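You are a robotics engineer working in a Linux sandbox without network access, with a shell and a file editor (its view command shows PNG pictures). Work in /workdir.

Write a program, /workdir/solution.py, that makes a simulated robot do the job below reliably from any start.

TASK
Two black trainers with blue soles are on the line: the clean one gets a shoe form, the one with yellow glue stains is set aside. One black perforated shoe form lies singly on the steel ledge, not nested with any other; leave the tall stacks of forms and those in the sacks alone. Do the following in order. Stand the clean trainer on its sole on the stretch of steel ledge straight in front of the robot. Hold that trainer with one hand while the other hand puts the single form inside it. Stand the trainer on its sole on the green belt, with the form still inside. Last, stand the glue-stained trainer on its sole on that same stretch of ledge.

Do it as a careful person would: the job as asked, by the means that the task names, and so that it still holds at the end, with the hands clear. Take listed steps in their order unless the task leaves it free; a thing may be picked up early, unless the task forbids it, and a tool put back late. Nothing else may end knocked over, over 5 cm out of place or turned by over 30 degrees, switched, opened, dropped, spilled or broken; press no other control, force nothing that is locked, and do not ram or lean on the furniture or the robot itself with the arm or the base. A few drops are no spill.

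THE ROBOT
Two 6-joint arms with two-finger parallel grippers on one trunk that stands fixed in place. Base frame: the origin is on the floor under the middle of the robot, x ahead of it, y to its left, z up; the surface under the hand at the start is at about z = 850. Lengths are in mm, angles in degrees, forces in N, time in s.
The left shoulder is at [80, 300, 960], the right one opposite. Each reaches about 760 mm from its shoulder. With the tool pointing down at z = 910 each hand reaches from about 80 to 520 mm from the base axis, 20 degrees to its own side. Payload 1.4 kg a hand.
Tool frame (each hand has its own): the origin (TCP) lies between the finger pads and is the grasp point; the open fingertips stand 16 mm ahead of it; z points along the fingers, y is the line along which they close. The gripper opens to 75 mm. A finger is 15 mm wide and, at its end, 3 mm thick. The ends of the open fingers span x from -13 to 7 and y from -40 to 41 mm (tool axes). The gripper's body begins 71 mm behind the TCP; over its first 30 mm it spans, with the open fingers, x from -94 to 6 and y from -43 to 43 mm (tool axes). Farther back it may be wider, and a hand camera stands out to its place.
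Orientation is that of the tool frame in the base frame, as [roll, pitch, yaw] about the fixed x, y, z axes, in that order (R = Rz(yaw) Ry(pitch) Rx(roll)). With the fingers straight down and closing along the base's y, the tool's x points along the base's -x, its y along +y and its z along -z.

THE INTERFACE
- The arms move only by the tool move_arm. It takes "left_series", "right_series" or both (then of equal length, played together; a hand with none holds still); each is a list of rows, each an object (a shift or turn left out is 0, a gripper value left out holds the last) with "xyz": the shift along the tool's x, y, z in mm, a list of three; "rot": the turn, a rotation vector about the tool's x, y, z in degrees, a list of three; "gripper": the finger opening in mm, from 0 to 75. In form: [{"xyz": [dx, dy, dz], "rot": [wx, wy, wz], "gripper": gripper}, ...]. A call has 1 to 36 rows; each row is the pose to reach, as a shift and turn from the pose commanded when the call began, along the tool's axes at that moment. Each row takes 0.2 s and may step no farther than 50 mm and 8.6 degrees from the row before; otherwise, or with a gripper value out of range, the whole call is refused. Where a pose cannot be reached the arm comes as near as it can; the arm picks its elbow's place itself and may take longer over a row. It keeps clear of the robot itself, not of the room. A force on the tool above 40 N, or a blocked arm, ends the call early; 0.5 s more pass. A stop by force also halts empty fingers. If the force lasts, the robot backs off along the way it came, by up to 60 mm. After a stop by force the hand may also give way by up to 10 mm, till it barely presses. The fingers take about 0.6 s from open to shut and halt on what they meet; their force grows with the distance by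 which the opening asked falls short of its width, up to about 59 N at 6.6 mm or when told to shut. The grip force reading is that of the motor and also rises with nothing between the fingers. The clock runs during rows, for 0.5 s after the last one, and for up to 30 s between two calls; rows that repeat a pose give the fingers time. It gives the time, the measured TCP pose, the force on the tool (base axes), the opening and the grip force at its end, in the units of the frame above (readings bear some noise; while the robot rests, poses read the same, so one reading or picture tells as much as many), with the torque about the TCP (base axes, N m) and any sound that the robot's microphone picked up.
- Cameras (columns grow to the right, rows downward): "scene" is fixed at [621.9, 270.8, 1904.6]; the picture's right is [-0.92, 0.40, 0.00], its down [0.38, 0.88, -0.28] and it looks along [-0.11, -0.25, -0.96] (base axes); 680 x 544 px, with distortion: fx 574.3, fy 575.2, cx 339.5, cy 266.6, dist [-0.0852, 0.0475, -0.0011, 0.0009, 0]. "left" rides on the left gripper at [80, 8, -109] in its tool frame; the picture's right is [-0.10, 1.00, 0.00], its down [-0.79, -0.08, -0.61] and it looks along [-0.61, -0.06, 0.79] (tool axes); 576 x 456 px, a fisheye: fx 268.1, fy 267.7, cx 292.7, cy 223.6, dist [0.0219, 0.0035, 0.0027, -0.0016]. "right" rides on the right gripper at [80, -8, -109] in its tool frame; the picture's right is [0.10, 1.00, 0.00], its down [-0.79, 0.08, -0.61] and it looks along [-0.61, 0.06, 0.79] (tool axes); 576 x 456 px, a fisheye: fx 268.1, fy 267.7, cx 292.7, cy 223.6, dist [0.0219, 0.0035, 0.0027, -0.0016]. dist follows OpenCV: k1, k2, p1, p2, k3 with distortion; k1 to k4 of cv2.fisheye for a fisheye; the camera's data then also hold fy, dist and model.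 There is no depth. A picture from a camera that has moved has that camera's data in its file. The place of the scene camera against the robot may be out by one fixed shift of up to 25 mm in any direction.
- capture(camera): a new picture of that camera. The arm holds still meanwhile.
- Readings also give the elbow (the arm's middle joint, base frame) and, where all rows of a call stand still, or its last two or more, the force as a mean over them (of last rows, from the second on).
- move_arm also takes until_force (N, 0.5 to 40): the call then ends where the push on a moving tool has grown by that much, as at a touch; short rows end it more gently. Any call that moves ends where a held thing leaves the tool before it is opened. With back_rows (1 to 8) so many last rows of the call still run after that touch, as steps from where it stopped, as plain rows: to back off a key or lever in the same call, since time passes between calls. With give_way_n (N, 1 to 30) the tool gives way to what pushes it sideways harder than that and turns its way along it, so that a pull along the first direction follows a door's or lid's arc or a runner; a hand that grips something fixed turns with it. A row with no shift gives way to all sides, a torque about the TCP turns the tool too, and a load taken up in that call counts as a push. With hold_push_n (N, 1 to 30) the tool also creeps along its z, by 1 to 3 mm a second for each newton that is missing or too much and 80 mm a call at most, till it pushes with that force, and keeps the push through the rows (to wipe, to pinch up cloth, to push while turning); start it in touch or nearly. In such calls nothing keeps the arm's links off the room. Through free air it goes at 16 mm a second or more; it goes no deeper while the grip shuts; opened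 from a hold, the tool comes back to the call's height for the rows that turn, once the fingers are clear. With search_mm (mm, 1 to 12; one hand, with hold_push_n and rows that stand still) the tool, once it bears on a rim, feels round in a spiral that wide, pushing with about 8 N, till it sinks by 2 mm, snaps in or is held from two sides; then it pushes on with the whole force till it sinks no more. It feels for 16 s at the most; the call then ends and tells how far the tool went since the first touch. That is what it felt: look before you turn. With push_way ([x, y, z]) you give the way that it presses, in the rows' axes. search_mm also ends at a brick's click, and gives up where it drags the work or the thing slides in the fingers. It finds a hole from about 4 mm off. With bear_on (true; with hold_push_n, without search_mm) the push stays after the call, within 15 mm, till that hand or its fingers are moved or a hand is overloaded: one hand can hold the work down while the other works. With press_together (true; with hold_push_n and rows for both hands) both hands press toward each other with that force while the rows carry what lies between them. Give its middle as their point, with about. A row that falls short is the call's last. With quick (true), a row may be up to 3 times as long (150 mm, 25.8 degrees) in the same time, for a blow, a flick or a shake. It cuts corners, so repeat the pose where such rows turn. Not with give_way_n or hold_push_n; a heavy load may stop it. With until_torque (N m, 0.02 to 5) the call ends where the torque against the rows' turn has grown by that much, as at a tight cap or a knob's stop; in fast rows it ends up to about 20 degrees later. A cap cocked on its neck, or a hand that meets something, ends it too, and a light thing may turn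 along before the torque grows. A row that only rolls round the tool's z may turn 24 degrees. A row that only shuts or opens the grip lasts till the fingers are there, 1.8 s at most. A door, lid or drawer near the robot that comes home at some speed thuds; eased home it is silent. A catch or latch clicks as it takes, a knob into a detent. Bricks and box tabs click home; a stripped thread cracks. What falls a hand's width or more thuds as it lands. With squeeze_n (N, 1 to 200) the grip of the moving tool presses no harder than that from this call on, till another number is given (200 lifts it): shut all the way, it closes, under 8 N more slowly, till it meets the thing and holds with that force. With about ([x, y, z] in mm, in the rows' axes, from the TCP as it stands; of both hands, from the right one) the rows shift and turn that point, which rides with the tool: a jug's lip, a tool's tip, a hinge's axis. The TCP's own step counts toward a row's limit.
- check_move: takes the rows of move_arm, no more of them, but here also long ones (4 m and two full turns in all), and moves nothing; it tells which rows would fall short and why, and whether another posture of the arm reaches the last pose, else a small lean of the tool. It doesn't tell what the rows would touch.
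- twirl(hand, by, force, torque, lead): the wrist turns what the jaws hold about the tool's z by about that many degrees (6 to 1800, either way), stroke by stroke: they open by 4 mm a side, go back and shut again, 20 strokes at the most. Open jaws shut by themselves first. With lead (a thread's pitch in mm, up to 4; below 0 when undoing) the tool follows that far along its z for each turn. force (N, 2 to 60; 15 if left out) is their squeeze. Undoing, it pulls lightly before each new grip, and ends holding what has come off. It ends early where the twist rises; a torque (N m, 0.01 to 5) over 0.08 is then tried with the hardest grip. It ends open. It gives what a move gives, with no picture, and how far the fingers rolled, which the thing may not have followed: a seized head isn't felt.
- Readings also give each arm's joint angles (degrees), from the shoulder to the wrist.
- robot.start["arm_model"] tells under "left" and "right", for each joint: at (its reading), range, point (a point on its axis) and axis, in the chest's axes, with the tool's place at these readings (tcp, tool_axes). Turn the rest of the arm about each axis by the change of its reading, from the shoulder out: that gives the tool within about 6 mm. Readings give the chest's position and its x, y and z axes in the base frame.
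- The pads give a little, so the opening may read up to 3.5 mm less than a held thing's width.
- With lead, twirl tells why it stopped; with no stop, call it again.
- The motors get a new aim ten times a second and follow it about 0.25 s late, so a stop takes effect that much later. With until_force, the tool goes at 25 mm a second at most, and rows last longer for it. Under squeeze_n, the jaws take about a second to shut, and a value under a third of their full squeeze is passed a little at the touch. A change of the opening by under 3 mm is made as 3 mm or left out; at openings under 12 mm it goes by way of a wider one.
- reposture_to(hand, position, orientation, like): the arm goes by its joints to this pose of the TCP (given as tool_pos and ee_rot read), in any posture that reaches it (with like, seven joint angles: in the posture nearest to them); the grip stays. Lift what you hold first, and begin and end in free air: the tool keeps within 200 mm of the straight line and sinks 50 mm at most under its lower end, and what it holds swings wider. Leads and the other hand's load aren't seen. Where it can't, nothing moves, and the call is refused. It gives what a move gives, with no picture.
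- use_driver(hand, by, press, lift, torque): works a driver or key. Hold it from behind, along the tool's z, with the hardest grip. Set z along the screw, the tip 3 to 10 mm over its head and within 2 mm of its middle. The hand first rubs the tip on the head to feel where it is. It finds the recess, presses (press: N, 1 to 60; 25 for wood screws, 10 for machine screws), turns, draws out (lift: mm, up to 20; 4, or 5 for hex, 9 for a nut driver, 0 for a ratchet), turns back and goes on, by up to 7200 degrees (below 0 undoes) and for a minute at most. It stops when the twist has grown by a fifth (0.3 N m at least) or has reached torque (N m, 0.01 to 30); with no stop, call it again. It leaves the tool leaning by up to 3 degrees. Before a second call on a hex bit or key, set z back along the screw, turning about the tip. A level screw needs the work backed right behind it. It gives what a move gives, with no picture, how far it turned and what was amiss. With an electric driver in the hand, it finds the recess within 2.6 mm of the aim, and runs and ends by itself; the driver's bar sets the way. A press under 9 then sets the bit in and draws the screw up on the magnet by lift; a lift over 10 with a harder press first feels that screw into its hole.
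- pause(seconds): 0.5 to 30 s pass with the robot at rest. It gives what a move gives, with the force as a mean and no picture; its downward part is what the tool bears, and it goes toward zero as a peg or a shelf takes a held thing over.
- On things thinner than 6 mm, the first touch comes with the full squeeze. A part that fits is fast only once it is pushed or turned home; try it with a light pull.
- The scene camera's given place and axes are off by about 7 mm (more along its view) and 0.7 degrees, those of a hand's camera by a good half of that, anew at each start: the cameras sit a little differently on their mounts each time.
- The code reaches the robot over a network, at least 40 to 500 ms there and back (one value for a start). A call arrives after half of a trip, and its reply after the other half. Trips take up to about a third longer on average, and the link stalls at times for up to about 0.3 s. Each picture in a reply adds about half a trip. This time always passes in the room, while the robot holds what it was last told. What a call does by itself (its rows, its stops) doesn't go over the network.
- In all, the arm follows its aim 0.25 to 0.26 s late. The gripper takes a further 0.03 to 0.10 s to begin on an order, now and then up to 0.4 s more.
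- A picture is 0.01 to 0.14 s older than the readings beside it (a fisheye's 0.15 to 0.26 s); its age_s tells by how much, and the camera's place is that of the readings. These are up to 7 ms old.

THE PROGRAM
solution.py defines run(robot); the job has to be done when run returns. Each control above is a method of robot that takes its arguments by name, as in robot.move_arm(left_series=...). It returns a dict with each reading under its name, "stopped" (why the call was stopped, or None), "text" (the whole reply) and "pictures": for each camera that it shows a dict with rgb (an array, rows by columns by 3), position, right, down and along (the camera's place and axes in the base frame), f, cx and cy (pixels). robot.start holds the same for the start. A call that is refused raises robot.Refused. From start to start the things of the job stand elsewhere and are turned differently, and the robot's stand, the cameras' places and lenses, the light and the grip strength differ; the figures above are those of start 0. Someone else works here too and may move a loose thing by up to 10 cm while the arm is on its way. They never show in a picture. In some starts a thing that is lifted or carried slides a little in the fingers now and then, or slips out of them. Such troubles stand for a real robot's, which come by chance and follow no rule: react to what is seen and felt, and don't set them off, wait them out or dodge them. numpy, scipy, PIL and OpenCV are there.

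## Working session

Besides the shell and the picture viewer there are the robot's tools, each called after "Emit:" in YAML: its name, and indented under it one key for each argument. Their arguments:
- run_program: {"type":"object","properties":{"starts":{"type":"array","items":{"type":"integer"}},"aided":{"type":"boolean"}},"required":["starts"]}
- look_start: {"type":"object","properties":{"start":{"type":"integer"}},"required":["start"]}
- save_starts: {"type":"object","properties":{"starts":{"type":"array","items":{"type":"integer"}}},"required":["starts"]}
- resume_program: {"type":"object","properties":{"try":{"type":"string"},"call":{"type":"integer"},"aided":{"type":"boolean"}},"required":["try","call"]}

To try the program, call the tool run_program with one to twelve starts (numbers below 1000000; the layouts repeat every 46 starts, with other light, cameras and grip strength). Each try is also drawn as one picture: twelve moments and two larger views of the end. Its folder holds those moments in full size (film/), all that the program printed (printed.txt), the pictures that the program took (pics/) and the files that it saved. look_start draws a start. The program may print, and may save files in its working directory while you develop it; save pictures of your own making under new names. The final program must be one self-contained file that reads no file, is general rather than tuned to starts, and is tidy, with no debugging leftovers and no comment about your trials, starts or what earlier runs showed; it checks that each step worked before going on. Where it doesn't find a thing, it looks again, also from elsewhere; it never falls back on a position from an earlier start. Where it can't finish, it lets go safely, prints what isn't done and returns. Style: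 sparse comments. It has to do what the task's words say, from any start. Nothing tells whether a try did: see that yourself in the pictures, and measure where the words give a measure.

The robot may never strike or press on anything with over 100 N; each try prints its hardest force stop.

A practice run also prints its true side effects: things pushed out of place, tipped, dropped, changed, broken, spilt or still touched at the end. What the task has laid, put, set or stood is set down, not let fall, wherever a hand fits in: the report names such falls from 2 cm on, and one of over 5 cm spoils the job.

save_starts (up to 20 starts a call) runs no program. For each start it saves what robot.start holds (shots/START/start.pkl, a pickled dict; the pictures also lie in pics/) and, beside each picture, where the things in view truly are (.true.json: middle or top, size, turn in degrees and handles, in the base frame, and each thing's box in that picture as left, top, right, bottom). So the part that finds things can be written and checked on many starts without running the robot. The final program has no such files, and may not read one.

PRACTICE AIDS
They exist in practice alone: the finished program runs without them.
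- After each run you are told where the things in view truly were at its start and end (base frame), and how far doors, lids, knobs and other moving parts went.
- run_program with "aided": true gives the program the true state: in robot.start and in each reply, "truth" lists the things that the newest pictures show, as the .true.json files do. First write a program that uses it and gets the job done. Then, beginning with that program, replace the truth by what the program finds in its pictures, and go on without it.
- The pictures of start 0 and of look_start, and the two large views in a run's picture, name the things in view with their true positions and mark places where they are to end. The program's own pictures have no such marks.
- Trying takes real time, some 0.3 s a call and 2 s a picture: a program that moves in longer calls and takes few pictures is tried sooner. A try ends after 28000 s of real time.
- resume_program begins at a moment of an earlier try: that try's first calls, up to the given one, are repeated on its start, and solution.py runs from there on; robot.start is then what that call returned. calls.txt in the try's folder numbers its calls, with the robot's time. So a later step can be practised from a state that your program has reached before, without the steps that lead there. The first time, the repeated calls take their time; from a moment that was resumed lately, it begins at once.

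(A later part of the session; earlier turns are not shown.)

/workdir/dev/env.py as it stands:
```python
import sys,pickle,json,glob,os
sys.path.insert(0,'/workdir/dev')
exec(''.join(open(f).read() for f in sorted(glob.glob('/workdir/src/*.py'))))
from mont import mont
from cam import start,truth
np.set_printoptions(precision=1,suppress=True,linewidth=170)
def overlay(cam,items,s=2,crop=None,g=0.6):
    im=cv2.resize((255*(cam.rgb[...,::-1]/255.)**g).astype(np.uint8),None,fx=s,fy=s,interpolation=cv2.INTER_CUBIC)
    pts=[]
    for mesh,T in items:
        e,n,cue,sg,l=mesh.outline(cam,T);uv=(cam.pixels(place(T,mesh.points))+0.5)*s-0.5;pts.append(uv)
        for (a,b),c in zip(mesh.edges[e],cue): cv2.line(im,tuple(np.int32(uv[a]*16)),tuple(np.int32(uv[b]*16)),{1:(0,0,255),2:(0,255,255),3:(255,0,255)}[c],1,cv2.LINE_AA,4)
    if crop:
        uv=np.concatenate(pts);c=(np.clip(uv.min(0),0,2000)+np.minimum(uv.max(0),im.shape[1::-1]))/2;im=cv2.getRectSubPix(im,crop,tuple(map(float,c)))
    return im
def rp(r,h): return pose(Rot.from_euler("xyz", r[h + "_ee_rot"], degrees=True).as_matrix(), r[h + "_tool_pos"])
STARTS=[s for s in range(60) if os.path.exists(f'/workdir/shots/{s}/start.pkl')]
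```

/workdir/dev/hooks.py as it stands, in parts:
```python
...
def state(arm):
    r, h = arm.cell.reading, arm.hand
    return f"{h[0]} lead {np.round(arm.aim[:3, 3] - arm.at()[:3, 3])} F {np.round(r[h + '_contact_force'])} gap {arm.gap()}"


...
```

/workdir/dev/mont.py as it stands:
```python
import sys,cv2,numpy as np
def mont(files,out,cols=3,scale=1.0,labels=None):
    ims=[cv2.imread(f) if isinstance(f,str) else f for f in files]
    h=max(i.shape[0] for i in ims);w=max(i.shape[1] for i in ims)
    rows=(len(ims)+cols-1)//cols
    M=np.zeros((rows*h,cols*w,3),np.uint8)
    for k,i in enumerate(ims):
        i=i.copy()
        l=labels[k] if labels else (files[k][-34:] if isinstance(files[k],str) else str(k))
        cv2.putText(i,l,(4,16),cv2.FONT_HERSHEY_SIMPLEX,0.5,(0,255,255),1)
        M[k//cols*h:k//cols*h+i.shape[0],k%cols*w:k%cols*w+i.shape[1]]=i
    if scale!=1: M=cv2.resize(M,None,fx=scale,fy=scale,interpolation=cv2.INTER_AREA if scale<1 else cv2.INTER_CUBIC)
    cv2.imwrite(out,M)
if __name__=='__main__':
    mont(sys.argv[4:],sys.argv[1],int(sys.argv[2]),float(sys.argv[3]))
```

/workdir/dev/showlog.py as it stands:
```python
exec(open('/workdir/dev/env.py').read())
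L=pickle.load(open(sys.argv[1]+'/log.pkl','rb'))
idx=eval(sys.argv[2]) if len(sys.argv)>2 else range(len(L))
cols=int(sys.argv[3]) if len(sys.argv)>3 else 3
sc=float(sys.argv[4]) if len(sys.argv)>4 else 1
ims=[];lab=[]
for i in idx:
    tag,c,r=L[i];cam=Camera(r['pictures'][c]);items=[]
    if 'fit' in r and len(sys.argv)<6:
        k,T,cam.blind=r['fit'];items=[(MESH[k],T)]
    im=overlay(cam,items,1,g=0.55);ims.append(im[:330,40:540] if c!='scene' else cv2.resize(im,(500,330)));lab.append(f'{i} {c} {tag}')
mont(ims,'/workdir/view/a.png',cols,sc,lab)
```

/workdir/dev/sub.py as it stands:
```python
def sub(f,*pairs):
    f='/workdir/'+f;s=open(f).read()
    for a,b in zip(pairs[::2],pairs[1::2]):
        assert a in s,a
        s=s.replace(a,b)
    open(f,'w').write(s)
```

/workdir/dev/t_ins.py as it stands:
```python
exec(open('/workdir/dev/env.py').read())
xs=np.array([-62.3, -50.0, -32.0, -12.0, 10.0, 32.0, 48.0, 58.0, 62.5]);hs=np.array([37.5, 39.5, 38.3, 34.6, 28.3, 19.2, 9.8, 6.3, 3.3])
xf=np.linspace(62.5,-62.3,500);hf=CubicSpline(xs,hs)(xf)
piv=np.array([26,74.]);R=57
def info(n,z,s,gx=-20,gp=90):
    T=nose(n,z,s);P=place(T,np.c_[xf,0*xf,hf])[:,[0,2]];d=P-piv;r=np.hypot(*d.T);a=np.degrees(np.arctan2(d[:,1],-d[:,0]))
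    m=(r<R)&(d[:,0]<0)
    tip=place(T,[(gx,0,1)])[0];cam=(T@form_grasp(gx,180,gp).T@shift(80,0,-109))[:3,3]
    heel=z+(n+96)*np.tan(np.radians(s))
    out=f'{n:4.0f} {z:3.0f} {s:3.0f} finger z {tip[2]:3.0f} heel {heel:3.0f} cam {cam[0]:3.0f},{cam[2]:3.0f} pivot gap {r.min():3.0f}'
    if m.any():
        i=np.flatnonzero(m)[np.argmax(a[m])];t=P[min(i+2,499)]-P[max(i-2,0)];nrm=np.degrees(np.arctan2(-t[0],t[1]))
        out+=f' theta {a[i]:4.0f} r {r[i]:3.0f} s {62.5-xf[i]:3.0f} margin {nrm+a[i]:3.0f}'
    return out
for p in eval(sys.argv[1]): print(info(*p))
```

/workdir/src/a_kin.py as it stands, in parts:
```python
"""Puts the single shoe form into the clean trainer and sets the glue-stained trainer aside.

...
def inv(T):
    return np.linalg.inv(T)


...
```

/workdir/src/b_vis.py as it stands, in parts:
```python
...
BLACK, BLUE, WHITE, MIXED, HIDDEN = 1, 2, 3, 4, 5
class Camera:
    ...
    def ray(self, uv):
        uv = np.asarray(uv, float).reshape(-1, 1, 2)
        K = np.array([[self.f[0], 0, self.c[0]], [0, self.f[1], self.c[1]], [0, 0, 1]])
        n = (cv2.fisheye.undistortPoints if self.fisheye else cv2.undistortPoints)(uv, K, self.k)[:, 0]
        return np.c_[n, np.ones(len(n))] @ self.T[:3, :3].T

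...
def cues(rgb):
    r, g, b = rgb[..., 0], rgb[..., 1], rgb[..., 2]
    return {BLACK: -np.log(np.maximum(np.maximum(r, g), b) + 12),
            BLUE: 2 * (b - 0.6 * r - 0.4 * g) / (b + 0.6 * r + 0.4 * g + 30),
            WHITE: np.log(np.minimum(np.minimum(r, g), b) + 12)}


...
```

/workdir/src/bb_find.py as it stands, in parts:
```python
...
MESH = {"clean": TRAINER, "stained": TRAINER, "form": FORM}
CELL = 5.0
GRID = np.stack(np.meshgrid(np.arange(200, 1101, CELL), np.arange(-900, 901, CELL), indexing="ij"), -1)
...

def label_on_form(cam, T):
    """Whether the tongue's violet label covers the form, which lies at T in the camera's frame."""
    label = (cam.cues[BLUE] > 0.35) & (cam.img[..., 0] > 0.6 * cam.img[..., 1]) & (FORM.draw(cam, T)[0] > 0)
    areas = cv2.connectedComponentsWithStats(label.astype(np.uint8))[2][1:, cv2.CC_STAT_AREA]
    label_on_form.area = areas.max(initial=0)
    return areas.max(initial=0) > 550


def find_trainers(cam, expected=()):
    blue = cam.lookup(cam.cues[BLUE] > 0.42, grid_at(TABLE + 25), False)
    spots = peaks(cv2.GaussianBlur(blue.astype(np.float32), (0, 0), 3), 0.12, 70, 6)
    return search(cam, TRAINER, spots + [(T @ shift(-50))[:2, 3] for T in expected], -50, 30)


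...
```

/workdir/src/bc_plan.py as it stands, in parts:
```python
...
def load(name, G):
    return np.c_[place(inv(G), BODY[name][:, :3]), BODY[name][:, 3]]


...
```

```bash
cd /workdir; cat > /tmp/l.py <<'E'
exec(open('/workdir/dev/env.py').read())
for run in sys.argv[1:]:
    L=pickle.load(open(f'/workdir/runs/{run}/log.pkl','rb'))
    out=[]
    for i,(tag,c,r) in enumerate(L):
        tg=[x['now'] for x in r.get('truth') or [] if 'tongue' in x['name']]
        f=[x for x in r.get('truth') or [] if x['name']=='shoe form' and x['tilt']>10]
        if f: out.append(f'{i}:{c[0]}:{tag}:{tg}')
    print(run,' | '.join(out))
E
python /tmp/l.py 020_start23 021_start0 021_start25 | cut -c1-1500
```

```text
020_start23 28:r:clean 0.56:[-19.5] | 29:r:clean 0.90:[-19.5] | 30:r:clean 0.76:[-19.5] | 31:r:clean 0.70:[-19.4] | 32:r:clean 0.61:[-19.6] | 33:r:lift 0:[-19.5] | 34:r:lift 1:[18.2] | 35:r:lift 2:[29.3] | 36:r:lift 3:[43.0] | 37:r:under 0:[36.8] | 38:r:under 1:[37.7] | 39:r:under 2:[50.1, -21.4] | 40:r:under 3:[60.0, -21.4]
021_start0 39:l:clean 0.93:[-18.6] | 40:l:clean 0.84:[-18.6] | 41:l:clean 0.65:[-18.5] | 42:l:clean 0.72:[-18.5] | 43:l::[17.3] | 44:l:under:[-60.2] | 45:l:clean 0.61:[-49.7] | 46:l:clean 0.61:[-49.8] | 47:l:down:[-49.5] | 48:l:ahead:[-41.3] | 49:l:clean 0.67:[-47.8] | 50:l:down:[-36.3] | 51:l:ahead:[-34.1] | 52:l:clean 0.58:[-21.7] | 53:s::[] | 54:r:clean 0.70:[-23.6] | 55:r:clean 0.65:[-43.4] | 56:r:clean 0.64:[-44.0] | 57:s::[] | 58:l:clean 0.64:[-37.1] | 59:l:clean 0.49:[-37.1] | 60:l:clean 0.45:[-37.0] | 61:l:clean 0.48:[-36.7] | 62:s:followed:[-36.1] | 63:s::[] | 64:r:stained 0.73:[-21.4] | 65:r:stained 0.61:[-21.4] | 66:r:stained 0.43:[-21.3] | 67:s:followed:[-20.2] | 68:s::[] | 69:r:stained 0.31:[-18.4] | 70:s::[] | 71:r:stained 0.71:[-18.4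] | 72:r:stained 0.58:[-18.4] | 73:r:stained 0.52:[-22.8] | 74:r:stained 0.59:[-20.9] | 75:s:followed:[-21.2] | 76:s::[] | 77:l:stained 0.70:[-21.8] | 78:l:stained 0.66:[-21.8] | 79:l:stained 0.54:[-19.2] | 80:s:followed:[-18.7] | 81:s::[] | 82:r:stained 0.38:[-19.7] | 83:s::[] | 84:r:stained 0.66:[-19.7] | 85:r:stained 0.66:[-19.7] | 86:r:stained 0.58:[-19.7] | 87:r:stained 0.65:[-19.7] | 88:s:followed:[-19.1, -35.3] | 89:s::[]
021_start25 32:r:clean 0.51:[-20.6] | 33:r:clean 0.73:[-20.5] | 34:r:clean 0.70:[-26.3] | 35:r:clean 0.75:[-45.6] | 36:r::[-21.8] | 37:r:clean 0.89:[-21.8] | 38:r:clean 0.72:[-21.8] | 39:r:clean 0.84:[-44.3] | 40:r::[-21.8] | 41:r:clean 0.83:[-21.8] | 42:r:clean 0.71:[-21.8] | 43:r:clean 0.67:[-45.0] | 44:r::[-21.8] | 53:r:clean 0.88:[-21.4] | 54:r:clean 0.94:[-21.4] | 55:r:clean 0.73:[-21.4] | 56:r:clean 0.82:[-36.4] | 57:r::[-21.8] | 58:r:clean 0.90:[-21.7] | 59:r:clean 0.81:[-21.7] | 60:r:clean 0.80:[-37.3] | 61:r::[-21.8] | 62:r:clean 0.91:[-21.7] | 63:r:clean 0.84:[-21.7] | 64:r:clean 0.91:[-34.4] | 65:r::[-21.8] | 74:r:clean 0.64:[-21.4] | 75:r:clean 0.75:[-21.3] | 76:r:clean 0.61:[-21.3] | 77:r:clean 0.78:[-47.0] | 78:r::[-21.8] | 79:r:clean 0.78:[-21.8] | 80:r:clean 0.70:[-21.8] | 81:r:clean 0.69:[-28.6] | 82:r::[-14.2] | 83:r:clean 0.75:[-13.0] | 84:r:clean 0.66:[-13.0] | 85:r:clean 0.76:[-14.5] | 86:r::[29.8] | 87:r:under:[58.1]
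```

```bash
cd /workdir; python dev/showlog.py runs/020_start23 "[30,31,32,33,34,35,36,38,39]" 3 1 x
```

```text
(no output)
```

View /workdir/view/a.png

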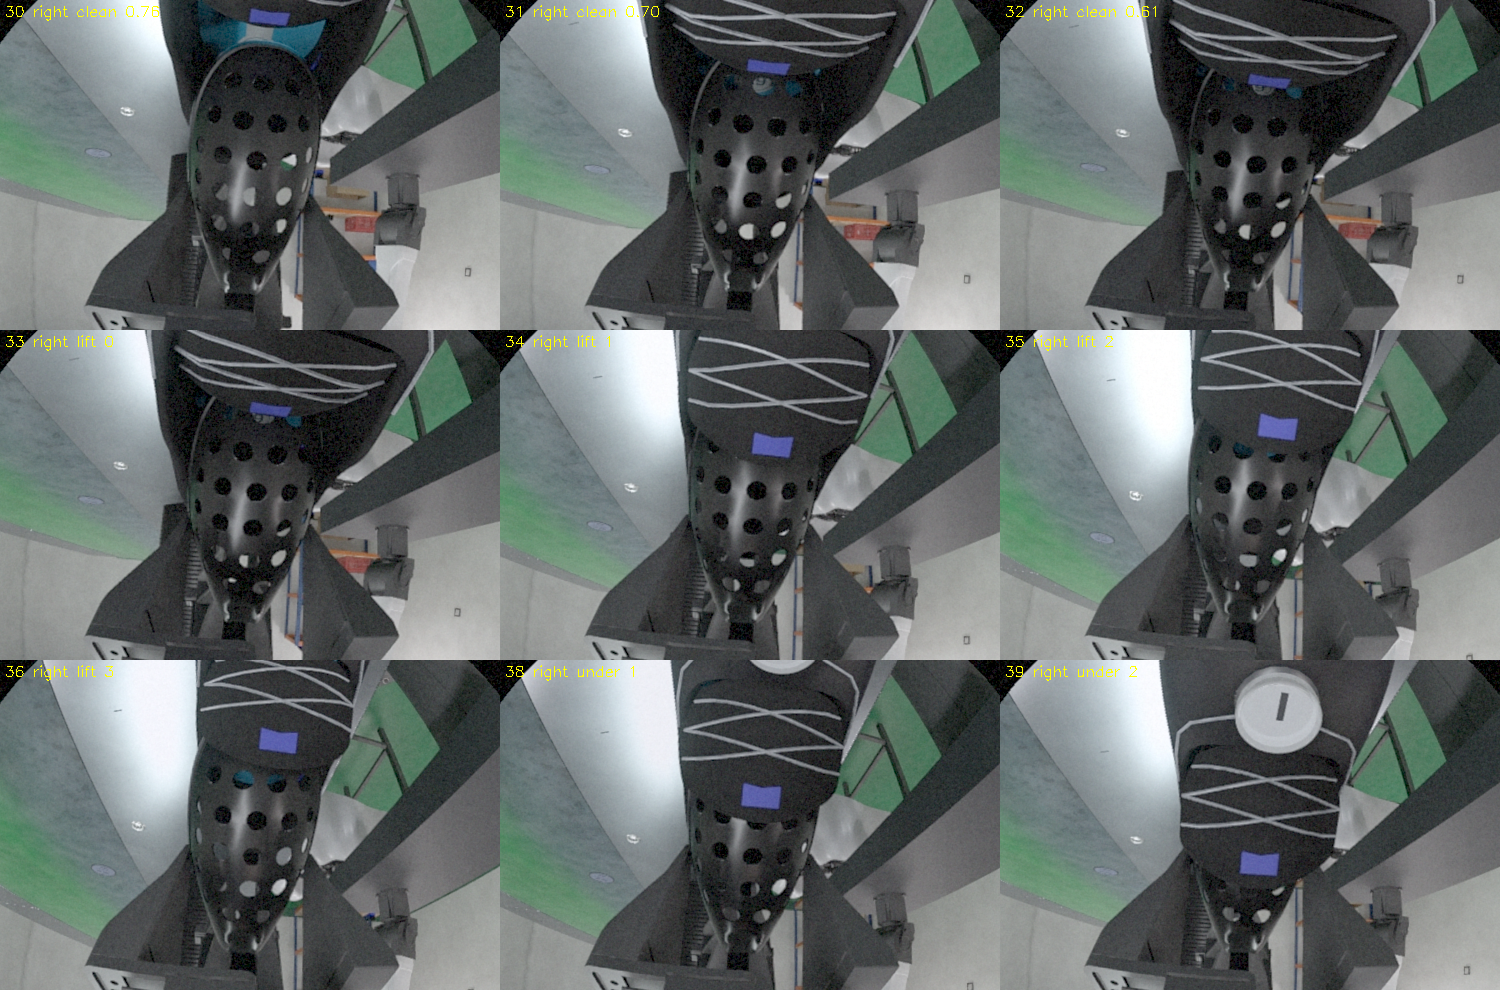

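```bash
cd /workdir; cat > /tmp/m.py <<'E'
import sys;sys.argv=['x','[]']
exec(open('/workdir/dev/t_ins.py').read())
def c2n(x,z,s):
    a=np.radians(s);return x+62.5*np.cos(a)-19.5*np.sin(a),z-62.5*np.sin(a)-19.5*np.cos(a),s
for name,rows in {'20':[(-66,109,31,-6.7),(-63,118,25,15),(-55,128,23,35),(-46,112,22,32),(-35,110,24,40),(-13,95,29,55),(-5,88,32,60)],
 '23':[(-46,106,37,18),(-45,118,32,29),(-41,130,30,43),(-41,120,30,37),(-11,95,37,50),(-3,89,40,60)],
 '30':[(-61,111,36,-1.5),(-60,123,31,16),(-52,133,27,35),(-50,118,27,27.5),(-40,111,28,30),(-20,98,34,41),(-7,88,36,49)],
 '14':[(-39,118,35,33),(1,84,44,56)],'F0':[(-58,125,33,17)],'F7':[(-54,132,35,25)],'F17':[(-57,128,29,24)]}.items():
    print(name)
    for x,z,s,th in rows: print('  ',info(*c2n(x,z,s)),'true',th)
print()
for p in [(2,84,30),(2,88,20),(6,84,20),(10,75,20),(14,66,22),(14,66,26),(20,56,27),(26,46,31),(30,38,34),(35,28,38),(35,28,41),(40,28,38),(45,28,36)]: print(info(*p))
E
python /tmp/m.py
```

```text
20
    -22  60  31 finger z 103 heel 104 cam  40,169 pivot gap  48 theta    3 r  57 s  16 margin  37 true -6.7
    -15  74  25 finger z 110 heel 112 cam  36,189 pivot gap  39 theta   20 r  57 s  20 margin  55 true 15
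     -5  86  23 finger z 119 heel 124 cam  42,203 pivot gap  33 theta   36 r  57 s  22 margin  70 true 35
      5  71  22 finger z 102 heel 111 cam  50,188 pivot gap  20 theta   34 r  57 s  37 margin  77 true 32
     14  67  24 finger z 101 heel 116 cam  63,183 pivot gap  11 theta   39 r  57 s  47 margin  87 true 40
     32  48  29 finger z  89 heel 119 cam  91,159 pivot gap   7 theta   44 r  54 s  71 margin  90 true 55
     38  38  32 finger z  83 heel 122 cam 102,147 pivot gap   5 theta   45 r  48 s  76 margin  90 true 60
23
     -8  53  37 finger z 103 heel 119 cam  66,155 pivot gap  36 theta   24 r  57 s  41 margin  55 true 18
     -2  68  32 finger z 113 heel 127 cam  62,177 pivot gap  27 theta   34 r  57 s  36 margin  67 true 29
      3  82  30 finger z 124 heel 139 cam  64,192 pivot gap  24 theta   45 r  57 s  31 margin  76 true 43
      3  72  30 finger z 114 heel 129 cam  64,182 pivot gap  21 theta   40 r  57 s  38 margin  76 true 37
     27  42  37 finger z  92 heel 135 cam 101,144 pivot gap  10 theta   47 r  57 s  76 margin  87 true 50
     32  34  40 finger z  88 heel 142 cam 111,132 pivot gap   6 theta   51 r  54 s  84 margin  90 true 60
30
    -22  58  36 finger z 108 heel 112 cam  50,162 pivot gap  48 theta    6 r  57 s  20 margin  30 true -1.5
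    -16  74  31 finger z 117 heel 122 cam  46,183 pivot gap  41 theta   22 r  57 s  20 margin  50 true 16
     -5  87  27 finger z 126 heel 134 cam  50,201 pivot gap  34 theta   39 r  57 s  22 margin  70 true 35
     -3  72  27 finger z 111 heel 120 cam  52,186 pivot gap  28 theta   32 r  57 s  32 margin  66 true 27.5
      6  64  28 finger z 104 heel 119 cam  63,177 pivot gap  20 theta   35 r  57 s  43 margin  77 true 30
     21  47  34 finger z  94 heel 126 cam  89,153 pivot gap  16 theta   41 r  57 s  67 margin  82 true 41
     32  35  36 finger z  85 heel 129 cam 104,139 pivot gap   9 theta   45 r  57 s  84 margin  89 true 49
14
      1  66  35 finger z 114 heel 134 cam  71,171 pivot gap  24 theta   38 r  57 s  41 margin  72 true 33
     32  27  44 finger z  85 heel 151 cam 118,119 pivot gap   6 theta   53 r  54 s  91 margin  90 true 56
F0
    -16  75  33 finger z 120 heel 126 cam  50,182 pivot gap  41 theta   23 r  57 s  20 margin  49 true 17
F7
    -14  80  35 finger z 128 heel 138 cam  56,185 pivot gap  39 theta   30 r  57 s  20 margin  54 true 25
F17
    -12  81  29 finger z 122 heel 127 cam  47,192 pivot gap  37 theta   29 r  57 s  21 margin  59 true 24

   2  84  30 finger z 126 heel 141 cam  63,194 pivot gap  26 theta   45 r  57 s  29 margin  74
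   2  88  20 finger z 117 heel 124 cam  43,207 pivot gap  29 theta   42 r  57 s  26 margin  79
   6  84  20 finger z 113 heel 121 cam  47,203 pivot gap  23 theta   42 r  57 s  30 margin  82
  10  75  20 finger z 104 heel 114 cam  51,194 pivot gap  15 theta   39 r  57 s  38 margin  85
  14  66  22 finger z  98 heel 110 cam  59,184 pivot gap  12 theta   37 r  57 s  47 margin  86
  14  66  26 finger z 103 heel 120 cam  67,180 pivot gap  12 theta   41 r  57 s  48 margin  86
  20  56  27 finger z  94 heel 115 cam  75,169 pivot gap  12 theta   39 r  57 s  59 margin  85
  26  46  31 finger z  89 heel 119 cam  89,155 pivot gap  13 theta   41 r  57 s  71 margin  85
  30  38  34 finger z  85 heel 123 cam  98,144 pivot gap  11 theta   42 r  57 s  80 margin  87
  35  28  38 finger z  80 heel 130 cam 111,129 pivot gap   8 theta   45 r  57 s  92 margin  89
  35  28  41 finger z  83 heel 142 cam 116,125 pivot gap   6 theta   50 r  52 s  88 margin  90
  40  28  38 finger z  80 heel 134 cam 116,129 pivot gap   4 theta   49 r  43 s  81 margin  90
  45  28  36 finger z  77 heel 130 cam 117,131 pivot gap   1 theta   51 r  27 s  69 margin  90
```

```bash
cd /workdir; cat > dev/t_label.py <<'E'
exec(open('/workdir/dev/env.py').read())
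def blob(cam):
    r,g,b=np.moveaxis(cam.img,2,0)
    violet=(cam.cues[BLUE]>0.35)&(r>0.6*g)&(b>50)
    n,parts,stats,_=cv2.connectedComponentsWithStats(violet.astype(np.uint8))
    out=[]
    for k in range(1,n):
        if stats[k,4]<60: continue
        core=parts==k
        excess=b-g
        m=(cv2.dilate(core.astype(np.uint8),np.ones((3,3),np.uint8))>0)&(excess>0.5*np.median(excess[core]))&(r>0.6*g)
        v,u=np.nonzero(m)
        if len(u)<40 or v.min()<1: continue
        d=cam.ray(np.c_[u,v]);d/=np.linalg.norm(d,axis=1)[:,None]
        out.append((len(u),d,np.median(cam.img[core],0),u.mean(),v.mean()))
    return out
D=[]
for run in sorted(glob.glob('/workdir/runs/02[01]*')):
    L=pickle.load(open(run+'/log.pkl','rb'))
    for i,(tag,c,r) in enumerate(L):
        if 'fit' not in r or r['fit'][0]=='form': continue
        cam=Camera(r['pictures'][c]);k,T,_=r['fit'];cam.T=inv(T)
        tr=r.get('truth') or []
        me=[x for x in tr if x['name']==('trainer' if k=='clean' else 'glue-stained trainer')]
        tg=[x for x in tr if 'tongue' in x['name'] and me and np.linalg.norm(np.subtract(x['centre'],me[0]['centre']))<60]
        if not tg: continue
        th=tg[0]['now'];a=np.radians(th);P=np.array([26-50*np.cos(a),0,74+50*np.sin(a)+3])
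        B=[b for b in blob(cam) if np.linalg.norm(np.cross(b[1].mean(0),P-cam.T[:3,3]))<14]
        if not B: continue
        n,d,col,u,v=max(B,key=lambda b:b[0])
        D.append(dict(run=run[-11:],i=i,share=float(tag.split()[1]),th=th,o=cam.T[:3,3],d=d,n=n,col=col,u=u,v=v))
pickle.dump(D,open('/tmp/D.pkl','wb'))
print(len(D))
E
python dev/t_label.py; cat > /tmp/m.py <<'E'
exec(open('/workdir/dev/env.py').read())
D=pickle.load(open('/tmp/D.pkl','rb'))
from scipy.optimize import least_squares
def pt(p,th):
    a=np.radians(th);return np.array([26-p[0]*np.cos(a)+p[1]*np.sin(a),p[2],74+p[0]*np.sin(a)+p[1]*np.cos(a)])
G=[x for x in D if x['share']>0.55]
def res(p): 
    return np.concatenate([np.cross(x['d'].mean(0)/np.linalg.norm(x['d'].mean(0)),pt(p,x['th'])-x['o']) for x in G])
s=least_squares(res,[50,3,0],loss='soft_l1');print(s.x,len(G),np.percentile(np.linalg.norm(s.fun.reshape(-1,3),axis=1),[50,80,95]))
for x in D[::2]:
    c=x['d'].mean(0);c/=np.linalg.norm(c);P=pt(s.x,x['th']);dist=(P-x['o'])@c
    a=np.radians(x['th']);nrm=np.array([np.sin(a),0,np.cos(a)]);al=np.array([-np.cos(a),0,np.sin(a)])
    Q=x['d']*((c*dist)@nrm/(x['d']@nrm))[:,None]
    if x['n']>250: print(x['run'],x['i'],x['share'],x['th'],x['o'].round(),x['n'],x['col'].round(),'dist %.0f w %.1f l %.1f'%(dist,12**.5*Q[:,1].std(),12**.5*(Q@al).std()),(x['o']+c*dist-P).round(1))
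E
python /tmp/m.py | cut -c1-170 | head -70
```

```text
89
[43.3  8.8  0. ] 77 [ 1.4  5.6 13. ]
020_start20 31 0.77 -19.8 [ 43.   9. 150.] 616 [ 33.  37. 117.] dist 103 w 14.6 l 10.2 [-0.4  0.1  0.3]
020_start23 30 0.76 -19.5 [ 54.   7. 153.] 458 [ 27.  32. 100.] dist 112 w 14.2 l 9.9 [-1.3  0.1  1.1]
020_start23 32 0.61 -19.6 [ 61.  11. 129.] 370 [23. 26. 83.] dist 100 w 14.1 l 11.6 [-0.9  0.3  1.1]
020_start30 36 0.63 -19.0 [ 57.   7. 134.] 592 [ 30.  35. 107.] dist 99 w 14.8 l 11.0 [ 4.8  0.3 -4.8]
/021_start0 41 0.65 -18.5 [ 67.   2. 157.] 420 [ 41.  43. 115.] dist 122 w 14.5 l 10.6 [ 4.9 -0.4 -4.2]
021_start14 32 0.63 -16.6 [ 65.  -4. 112.] 359 [37. 38. 90.] dist 93 w 14.2 l 16.3 [-0.2 -0.2  0.3]
021_start14 36 0.5 -13.0 [ 57.  -3. 146.] 547 [ 55.  57. 141.] dist 105 w 14.6 l 10.4 [ 1.9 -0.  -1.9]
021_start14 42 0.64 -13.2 [ 75.  -5. 195.] 310 [ 55.  56. 134.] dist 153 w 14.6 l 10.1 [-0.  0.  0.]
021_start14 56 0.76 -21.4 [-117.  141.   45.] 686 [29. 48. 67.] dist 174 w 193.4 l 54.5 [ -5.7  -4.4 -11.6]
021_start17 45 0.76 -18.9 [ 67.  -6. 146.] 441 [ 46.  54. 156.] dist 115 w 14.7 l 11.3 [ 4.9  0.1 -4.7]
021_start25 9 0.73 -19.7 [-163. -142.   43.] 601 [32. 51. 74.] dist 204 w 125.0 l 46.3 [  0.5   0.5 -12.8]
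021_start25 34 0.7 -26.3 [ 63.   7. 148.] 300 [24. 27. 75.] dist 117 w 14.0 l 11.3 [-2.8  0.2  2.8]
021_start25 42 0.71 -21.8 [ 61.   3. 148.] 398 [27. 30. 88.] dist 114 w 14.3 l 10.9 [-1.2  0.   1.2]
021_start25 56 0.82 -36.4 [ 51.  -0. 174.] 295 [20. 23. 66.] dist 135 w 14.5 l 11.0 [-1.3 -0.1  0.7]
021_start25 60 0.8 -37.3 [ 53.  -2. 169.] 269 [17. 19. 59.] dist 132 w 14.4 l 10.9 [-1.4 -0.1  0.8]
021_start25 64 0.91 -34.4 [ 42.  -1. 178.] 324 [22. 24. 72.] dist 134 w 14.3 l 10.4 [-5.1 -0.1  2.6]
021_start25 80 0.7 -21.8 [ 68.   5. 146.] 348 [24. 27. 80.] dist 117 w 14.4 l 11.4 [-0.6 -0.   0.6]
021_start25 84 0.66 -13.0 [ 62.  -1. 168.] 449 [ 31.  35. 104.] dist 125 w 14.6 l 10.0 [ 0.6 -0.1 -0.5]
021_start25 88 0.53 -13.0 [ 53.   6. 215.] 325 [ 46.  50. 130.] dist 159 w 14.8 l 9.5 [-3.   0.1  1.6]
021_start25 92 0.58 -13.1 [ 53.   6. 165.] 489 [ 45.  49. 133.] dist 117 w 14.6 l 9.8 [-0.1  0.1  0.1]
/021_start7 9 0.67 -19.7 [-150. -139.   44.] 1236 [36. 58. 88.] dist 193 w 151.6 l 50.3 [ -3.9   4.5 -12.4]
/021_start7 53 0.61 -16.6 [ 79. 147.  57.] 261 [24. 30. 70.] dist 177 w 45.1 l 10.9 [ 4.6 -2.8  0.8]
/021_start7 66 0.62 -18.3 [ 79. -34. 145.] 276 [ 50.  58. 146.] dist 128 w 14.7 l 12.3 [ 0.  -0.1 -0. ]
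```

```bash
cd /workdir; cat dev/stk.py dev/t_plan.py; cat > /tmp/m.py <<'E'
exec(open('/workdir/dev/env.py').read())
for run in sorted(glob.glob('/workdir/runs/02[01]*')):
    S=pickle.load(open(run+'/state.pkl','rb'));m=S['stacks'];yl=S['ledge'][1];x0=S['ledge'][0]
    out=[]
    for sel in (GRID[...,1]>yl,GRID[...,1]<yl):
        P=GRID[m&sel]-[x0,yl];P=P[np.abs(P[:,1])<460]
        out.append((P.min(0),P.max(0)))
    print(run[-11:],x0,yl,*out[0],*out[1])
t=json.load(open(glob.glob('/workdir/shots/7/pics/*scene*.true.json')[0]))
t=t if isinstance(t,list) else t.get('things',t)
n=0
for x in t:
    if 'form' in x['name'] and n<40:
        n+=1
        if n%5==1: print({k:v for k,v in x.items() if k in('name','centre','size','yaw','tilt')})
E
python /tmp/m.py
```

```text
import pickle,sys
L=pickle.load(open(f'/workdir/runs/{sys.argv[1]}/log.pkl','rb'));yl=pickle.load(open(f'/workdir/runs/{sys.argv[1]}/state.pkl','rb'))['ledge'][1];last={}
for i,(tag,c,r) in enumerate(L):
    for x in r.get('truth') or []:
        if x['name']=='shoe form' and not -350<x['centre'][1]-yl<310:
            k=('L' if x['centre'][1]>yl else 'R' if x['centre'][1]-yl>-450 else 'RR');v=(*x['centre'][:2],x['yaw'])
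            if k not in last or max(abs(a-b) for a,b in zip(v,last[k][0]))>3: print(k,'picture',i,tag,c,v,'last seen unmoved',last.get(k,[0,None])[1])
            last[k]=v,i
exec(open('/workdir/dev/t_far.py').read().split("if __name__")[0])
import time
def world(s,bias=0):
    o,led=things(s);o['stained']=o.pop('glue');st=np.zeros(GRID.shape[:2],bool)
    for x,y,h in((6,346,12),(-3,-395,-10),(57,-507,10)): st|=distance_to([(-34,30,35,400)],stand(led[0]+x+bias,led[1]+y,h),grid_at(900))<0
    return World({k:shift(bias,0,TABLE-T[2,3])@T for k,T in o.items()},led[0]+bias,st.astype(np.uint8))
def desc(g):
    z=g.T[:3,2];return f'{g.kind}{np.degrees(np.arctan2(z[1],z[0])):.0f}/{np.degrees(np.arcsin(-z[2])):.0f}'
def fmt(T): return '%.0f,%.0f,%.0f'%(*T[:2,3],heading(T))
if __name__=='__main__':
  for s in eval(sys.argv[1]):
    if s not in STARTS: continue
    w=world(s);line=f'{s:2d}';t=time.time();rng=np.random.default_rng(s)
    def do(name,m):
        global line
        hand,g,goal=m;line+=f' {name[0].upper()}{hand[0]}:{desc(g)}>{fmt(goal)}'+(f'[{w.total:.0f}]' if w.total>5 else '');w.things[name]=shift(*rng.normal(size=2)*5)@goal@spin(Z,rng.normal()*3)
    try:
        for i in range(8):
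            name,m=w.staging()
            if not name: line+=f' FILL {m[0][0]} {desc(m[1])} {desc(m[2])} [{w.info[0]:.1f}]';break
            do(name,m)
        else: line+=' LOOP'
        del w.things['form']
        for i in range(4):
            if w.on_belt('clean',w.things['clean'])>5: break
            do('clean',w.to_belt())
        for i in range(4):
            if w.on_ledge('stained',w.things['stained'])>0: break
            do('stained',w.to_ledge())
    except Setback as e: line+=' FAIL '+str(e)
    print(line,'%.0fs'%(time.time()-t),flush=True)
020_start17 430.0 50.0 [-55. 305.] [ 80. 405.] [ -55. -445.] [  60. -365.]
020_start20 430.0 -50.0 [-50. 310.] [ 70. 380.] [ -60. -455.] [  60. -360.]
020_start23 430.0 0.0 [-45. 315.] [ 75. 385.] [ -60. -455.] [  90. -360.]
020_start30 430.0 0.0 [-60. 315.] [ 70. 385.] [ -65. -455.] [  90. -360.]
/021_start0 430.0 50.0 [-45. 325.] [ 60. 385.] [ -60. -440.] [  60. -365.]
021_start14 430.0 250.0 [-50. 295.] [ 70. 455.] [ -60. -430.] [  65. -365.]
021_start17 430.0 50.0 [-55. 305.] [ 80. 405.] [ -55. -445.] [  65. -370.]
/021_start2 430.0 -50.0 [-55. 315.] [ 60. 375.] [ -55. -455.] [  75. -355.]
021_start25 480.0 -100.0 [-45. 305.] [ 80. 380.] [ -60. -455.] [  75. -360.]
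/021_start7 430.0 -100.0 [-60. 300.] [ 60. 385.] [ -60. -455.] [  60. -355.]
{'name': 'shoe form', 'centre': [455.0, -68.0, 869.0], 'size': [69.0, 125.0, 39.0], 'yaw': -61.0, 'tilt': 0}
{'name': 'shoe form', 'centre': [436.0, 246.0, 869.0], 'size': [69.0, 125.0, 39.0], 'yaw': -78.0, 'tilt': 0}
{'name': 'shoe form', 'centre': [436.0, 246.0, 936.0], 'size': [69.0, 125.0, 39.0], 'yaw': -78.0, 'tilt': 0}
```

```bash
cd /workdir; cp -r src dev/old/src_021; cat > /tmp/e.py <<'E'
exec(open('/workdir/dev/sub.py').read())
s=open('src/bb_find.py').read()
a,b=s.index('def label_on_form'),s.index('def find_trainers')
s=s[:a]+'''def find_tongue(cam, T):
    """From the tongue's violet label: the tongue's angle over the level, and how far the trainer
    stands ahead and to the left of T. None if the label is not seen."""
    r, g, b = np.moveaxis(cam.img, 2, 0)
    violet = (cam.cues[BLUE] > 0.35) & (r > 0.7 * g) & (b > 40) & (cam.blind == 0)
    _, parts, stats, _ = cv2.connectedComponentsWithStats(violet.astype(np.uint8))
    for k in np.argsort(-stats[1:, cv2.CC_STAT_AREA])[:3] + 1:
        core = parts == k
        near = cv2.dilate(core.astype(np.uint8), np.ones((3, 3), np.uint8)) > 0
        v, u = np.nonzero(near & (r > 0.7 * g) & (b - g > 0.5 * np.median((b - g)[core])))
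        if len(u) > 80 and v.min() > 0:
            rays = cam.ray(np.c_[u, v]) @ T[:3, :3]
            rays /= np.linalg.norm(rays, axis=1, keepdims=True)
            distance = LABEL_WIDTH / (12**0.5 * rays[:, 1].std())
            x, y, z = (inv(T) @ cam.T)[:3, 3] + distance * rays.mean(0) - HINGE
            angle = np.arcsin(np.clip(z / LABEL_RADIUS, -0.95, 0.95))
            if abs(np.hypot(x, z) - LABEL_RADIUS) < 20 and abs(y) < 15 and x < 5:
                return np.degrees(angle) - LABEL_ANGLE, x + LABEL_RADIUS * np.cos(angle), y
    return None


'''+s[b:]
s=s.replace('CELL = 5.0','HINGE, LABEL_RADIUS, LABEL_ANGLE, LABEL_WIDTH = np.array([26, 0, 74]), 44.2, 11.5, 14.4\nCELL = 5.0')
open('src/bb_find.py','w').write(s)
E
python /tmp/e.py; cat > /tmp/m.py <<'E'
exec(open('/workdir/dev/env.py').read())
def c2n(x,z,s):
    a=np.radians(s);return x+62.5*np.cos(a)-19.5*np.sin(a),z-62.5*np.sin(a)-19.5*np.cos(a),s
for run in ['020_start20','020_start23','020_start30','021_start0','021_start7','021_start14','021_start17']:
    L=pickle.load(open(f'/workdir/runs/{run}/log.pkl','rb'));S=None;out=[]
    for i,(tag,c,r) in enumerate(L):
        tr=r.get('truth') or []
        f=[x for x in tr if x['name']=='shoe form' and x['tilt']>10 and x['centre'][2]>910 and x['foot_top_z'][0]>865 and x['centre'][2]<1040 and abs(x['centre'][1])<300]
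        if not f or c=='scene': continue
        cam=Camera(r['pictures'][c])
        if 'fit' in r and r['fit'][0]=='clean': S=cam.T@r['fit'][1]
        if S is None: continue
        tg=[x['now'] for x in tr if 'tongue' in x['name']]
        o=find_tongue(cam,S)
        out.append(f'{i}:{tg[:1]}>'+('None' if o is None else '%.0f,%.0f,%.0f'%o))
    print(run[-7:],' '.join(out[:13]))
E
python /tmp/m.py
```

```text
start20 27:[-19.4]>-12,8,1 28:[-19.4]>None 29:[-19.4]>None 30:[-19.4]>-20,6,0 31:[-19.8]>-19,0,0 32:[-19.7]>-19,2,2 33:[-6.7]>-3,3,0 34:[15.1]>23,0,-0 35:[34.7]>46,-3,-1 36:[32.2]>43,-3,1 37:[40.4]>49,-3,1 38:[55.2]>58,-2,2 39:[60.0]>59,0,3
start23 28:[-19.5]>None 29:[-19.5]>None 30:[-19.5]>-20,-3,0 31:[-19.4]>-20,-3,-0 32:[-19.6]>-20,-3,0 33:[-19.5]>-20,1,-2 34:[18.2]>16,-1,-3 35:[29.3]>24,-2,-3 36:[43.0]>37,-1,-2 37:[36.8]>32,-0,-2 38:[37.7]>35,-1,-1 39:[50.1]>52,-2,-1 40:[60.0]>60,-0,-1
start30 33:[-19.1]>None 34:[-19.1]>None 35:[-19.0]>None 36:[-19.0]>-23,6,1 37:[-19.0]>-24,6,0 38:[-19.6]>-24,9,-2 39:[-1.5]>-8,9,-2 40:[16.4]>8,11,-3 41:[35.0]>24,12,-4 42:[27.5]>17,13,-2 43:[30.2]>22,12,-2 44:[41.3]>35,13,0 45:[48.8]>42,14,1
_start0 39:[-18.6]>-18,6,0 40:[-18.6]>None 41:[-18.5]>-22,6,-0 42:[-18.5]>-19,-1,0 43:[17.3]>14,4,2 44:[-60.2]>None 45:[-49.7]>-59,-8,0 46:[-49.8]>-57,-5,-0 47:[-49.5]>-42,4,1 48:[-41.3]>-49,-12,-3 49:[-47.8]>-57,-8,-0 50:[-36.3]>-35,0,1 52:[-21.7]>-21,1,-0
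_start7 26:[-18.3]>-24,-7,1 27:[-18.3]>None 28:[-18.3]>-19,1,-0 29:[-29.2]>-30,-3,0 30:[25.1]>25,2,3 31:[-62.0]>None 32:[-48.7]>-55,-4,-0 33:[-52.6]>-49,0,0 34:[-53.9]>-54,-7,1 35:[-52.3]>-66,-11,2 36:[-56.3]>-59,-3,1 37:[-57.8]>-60,-5,0 38:[-58.3]>None
start14 29:[-16.6]>None 30:[-16.6]>None 31:[-16.6]>-16,-2,-0 32:[-16.6]>-17,-1,-0 33:[33.3]>36,-2,-3 34:[56.0]>55,2,1
start17 42:[-19.0]>None 43:[-19.0]>None 44:[-19.0]>-23,5,-0 45:[-18.9]>-22,7,-0 46:[24.4]>15,12,0 47:[-54.8]>None 49:[]>None 50:[]>None 53:[]>None 54:[]>None 57:[]>None 58:[]>None 61:[]>None
```

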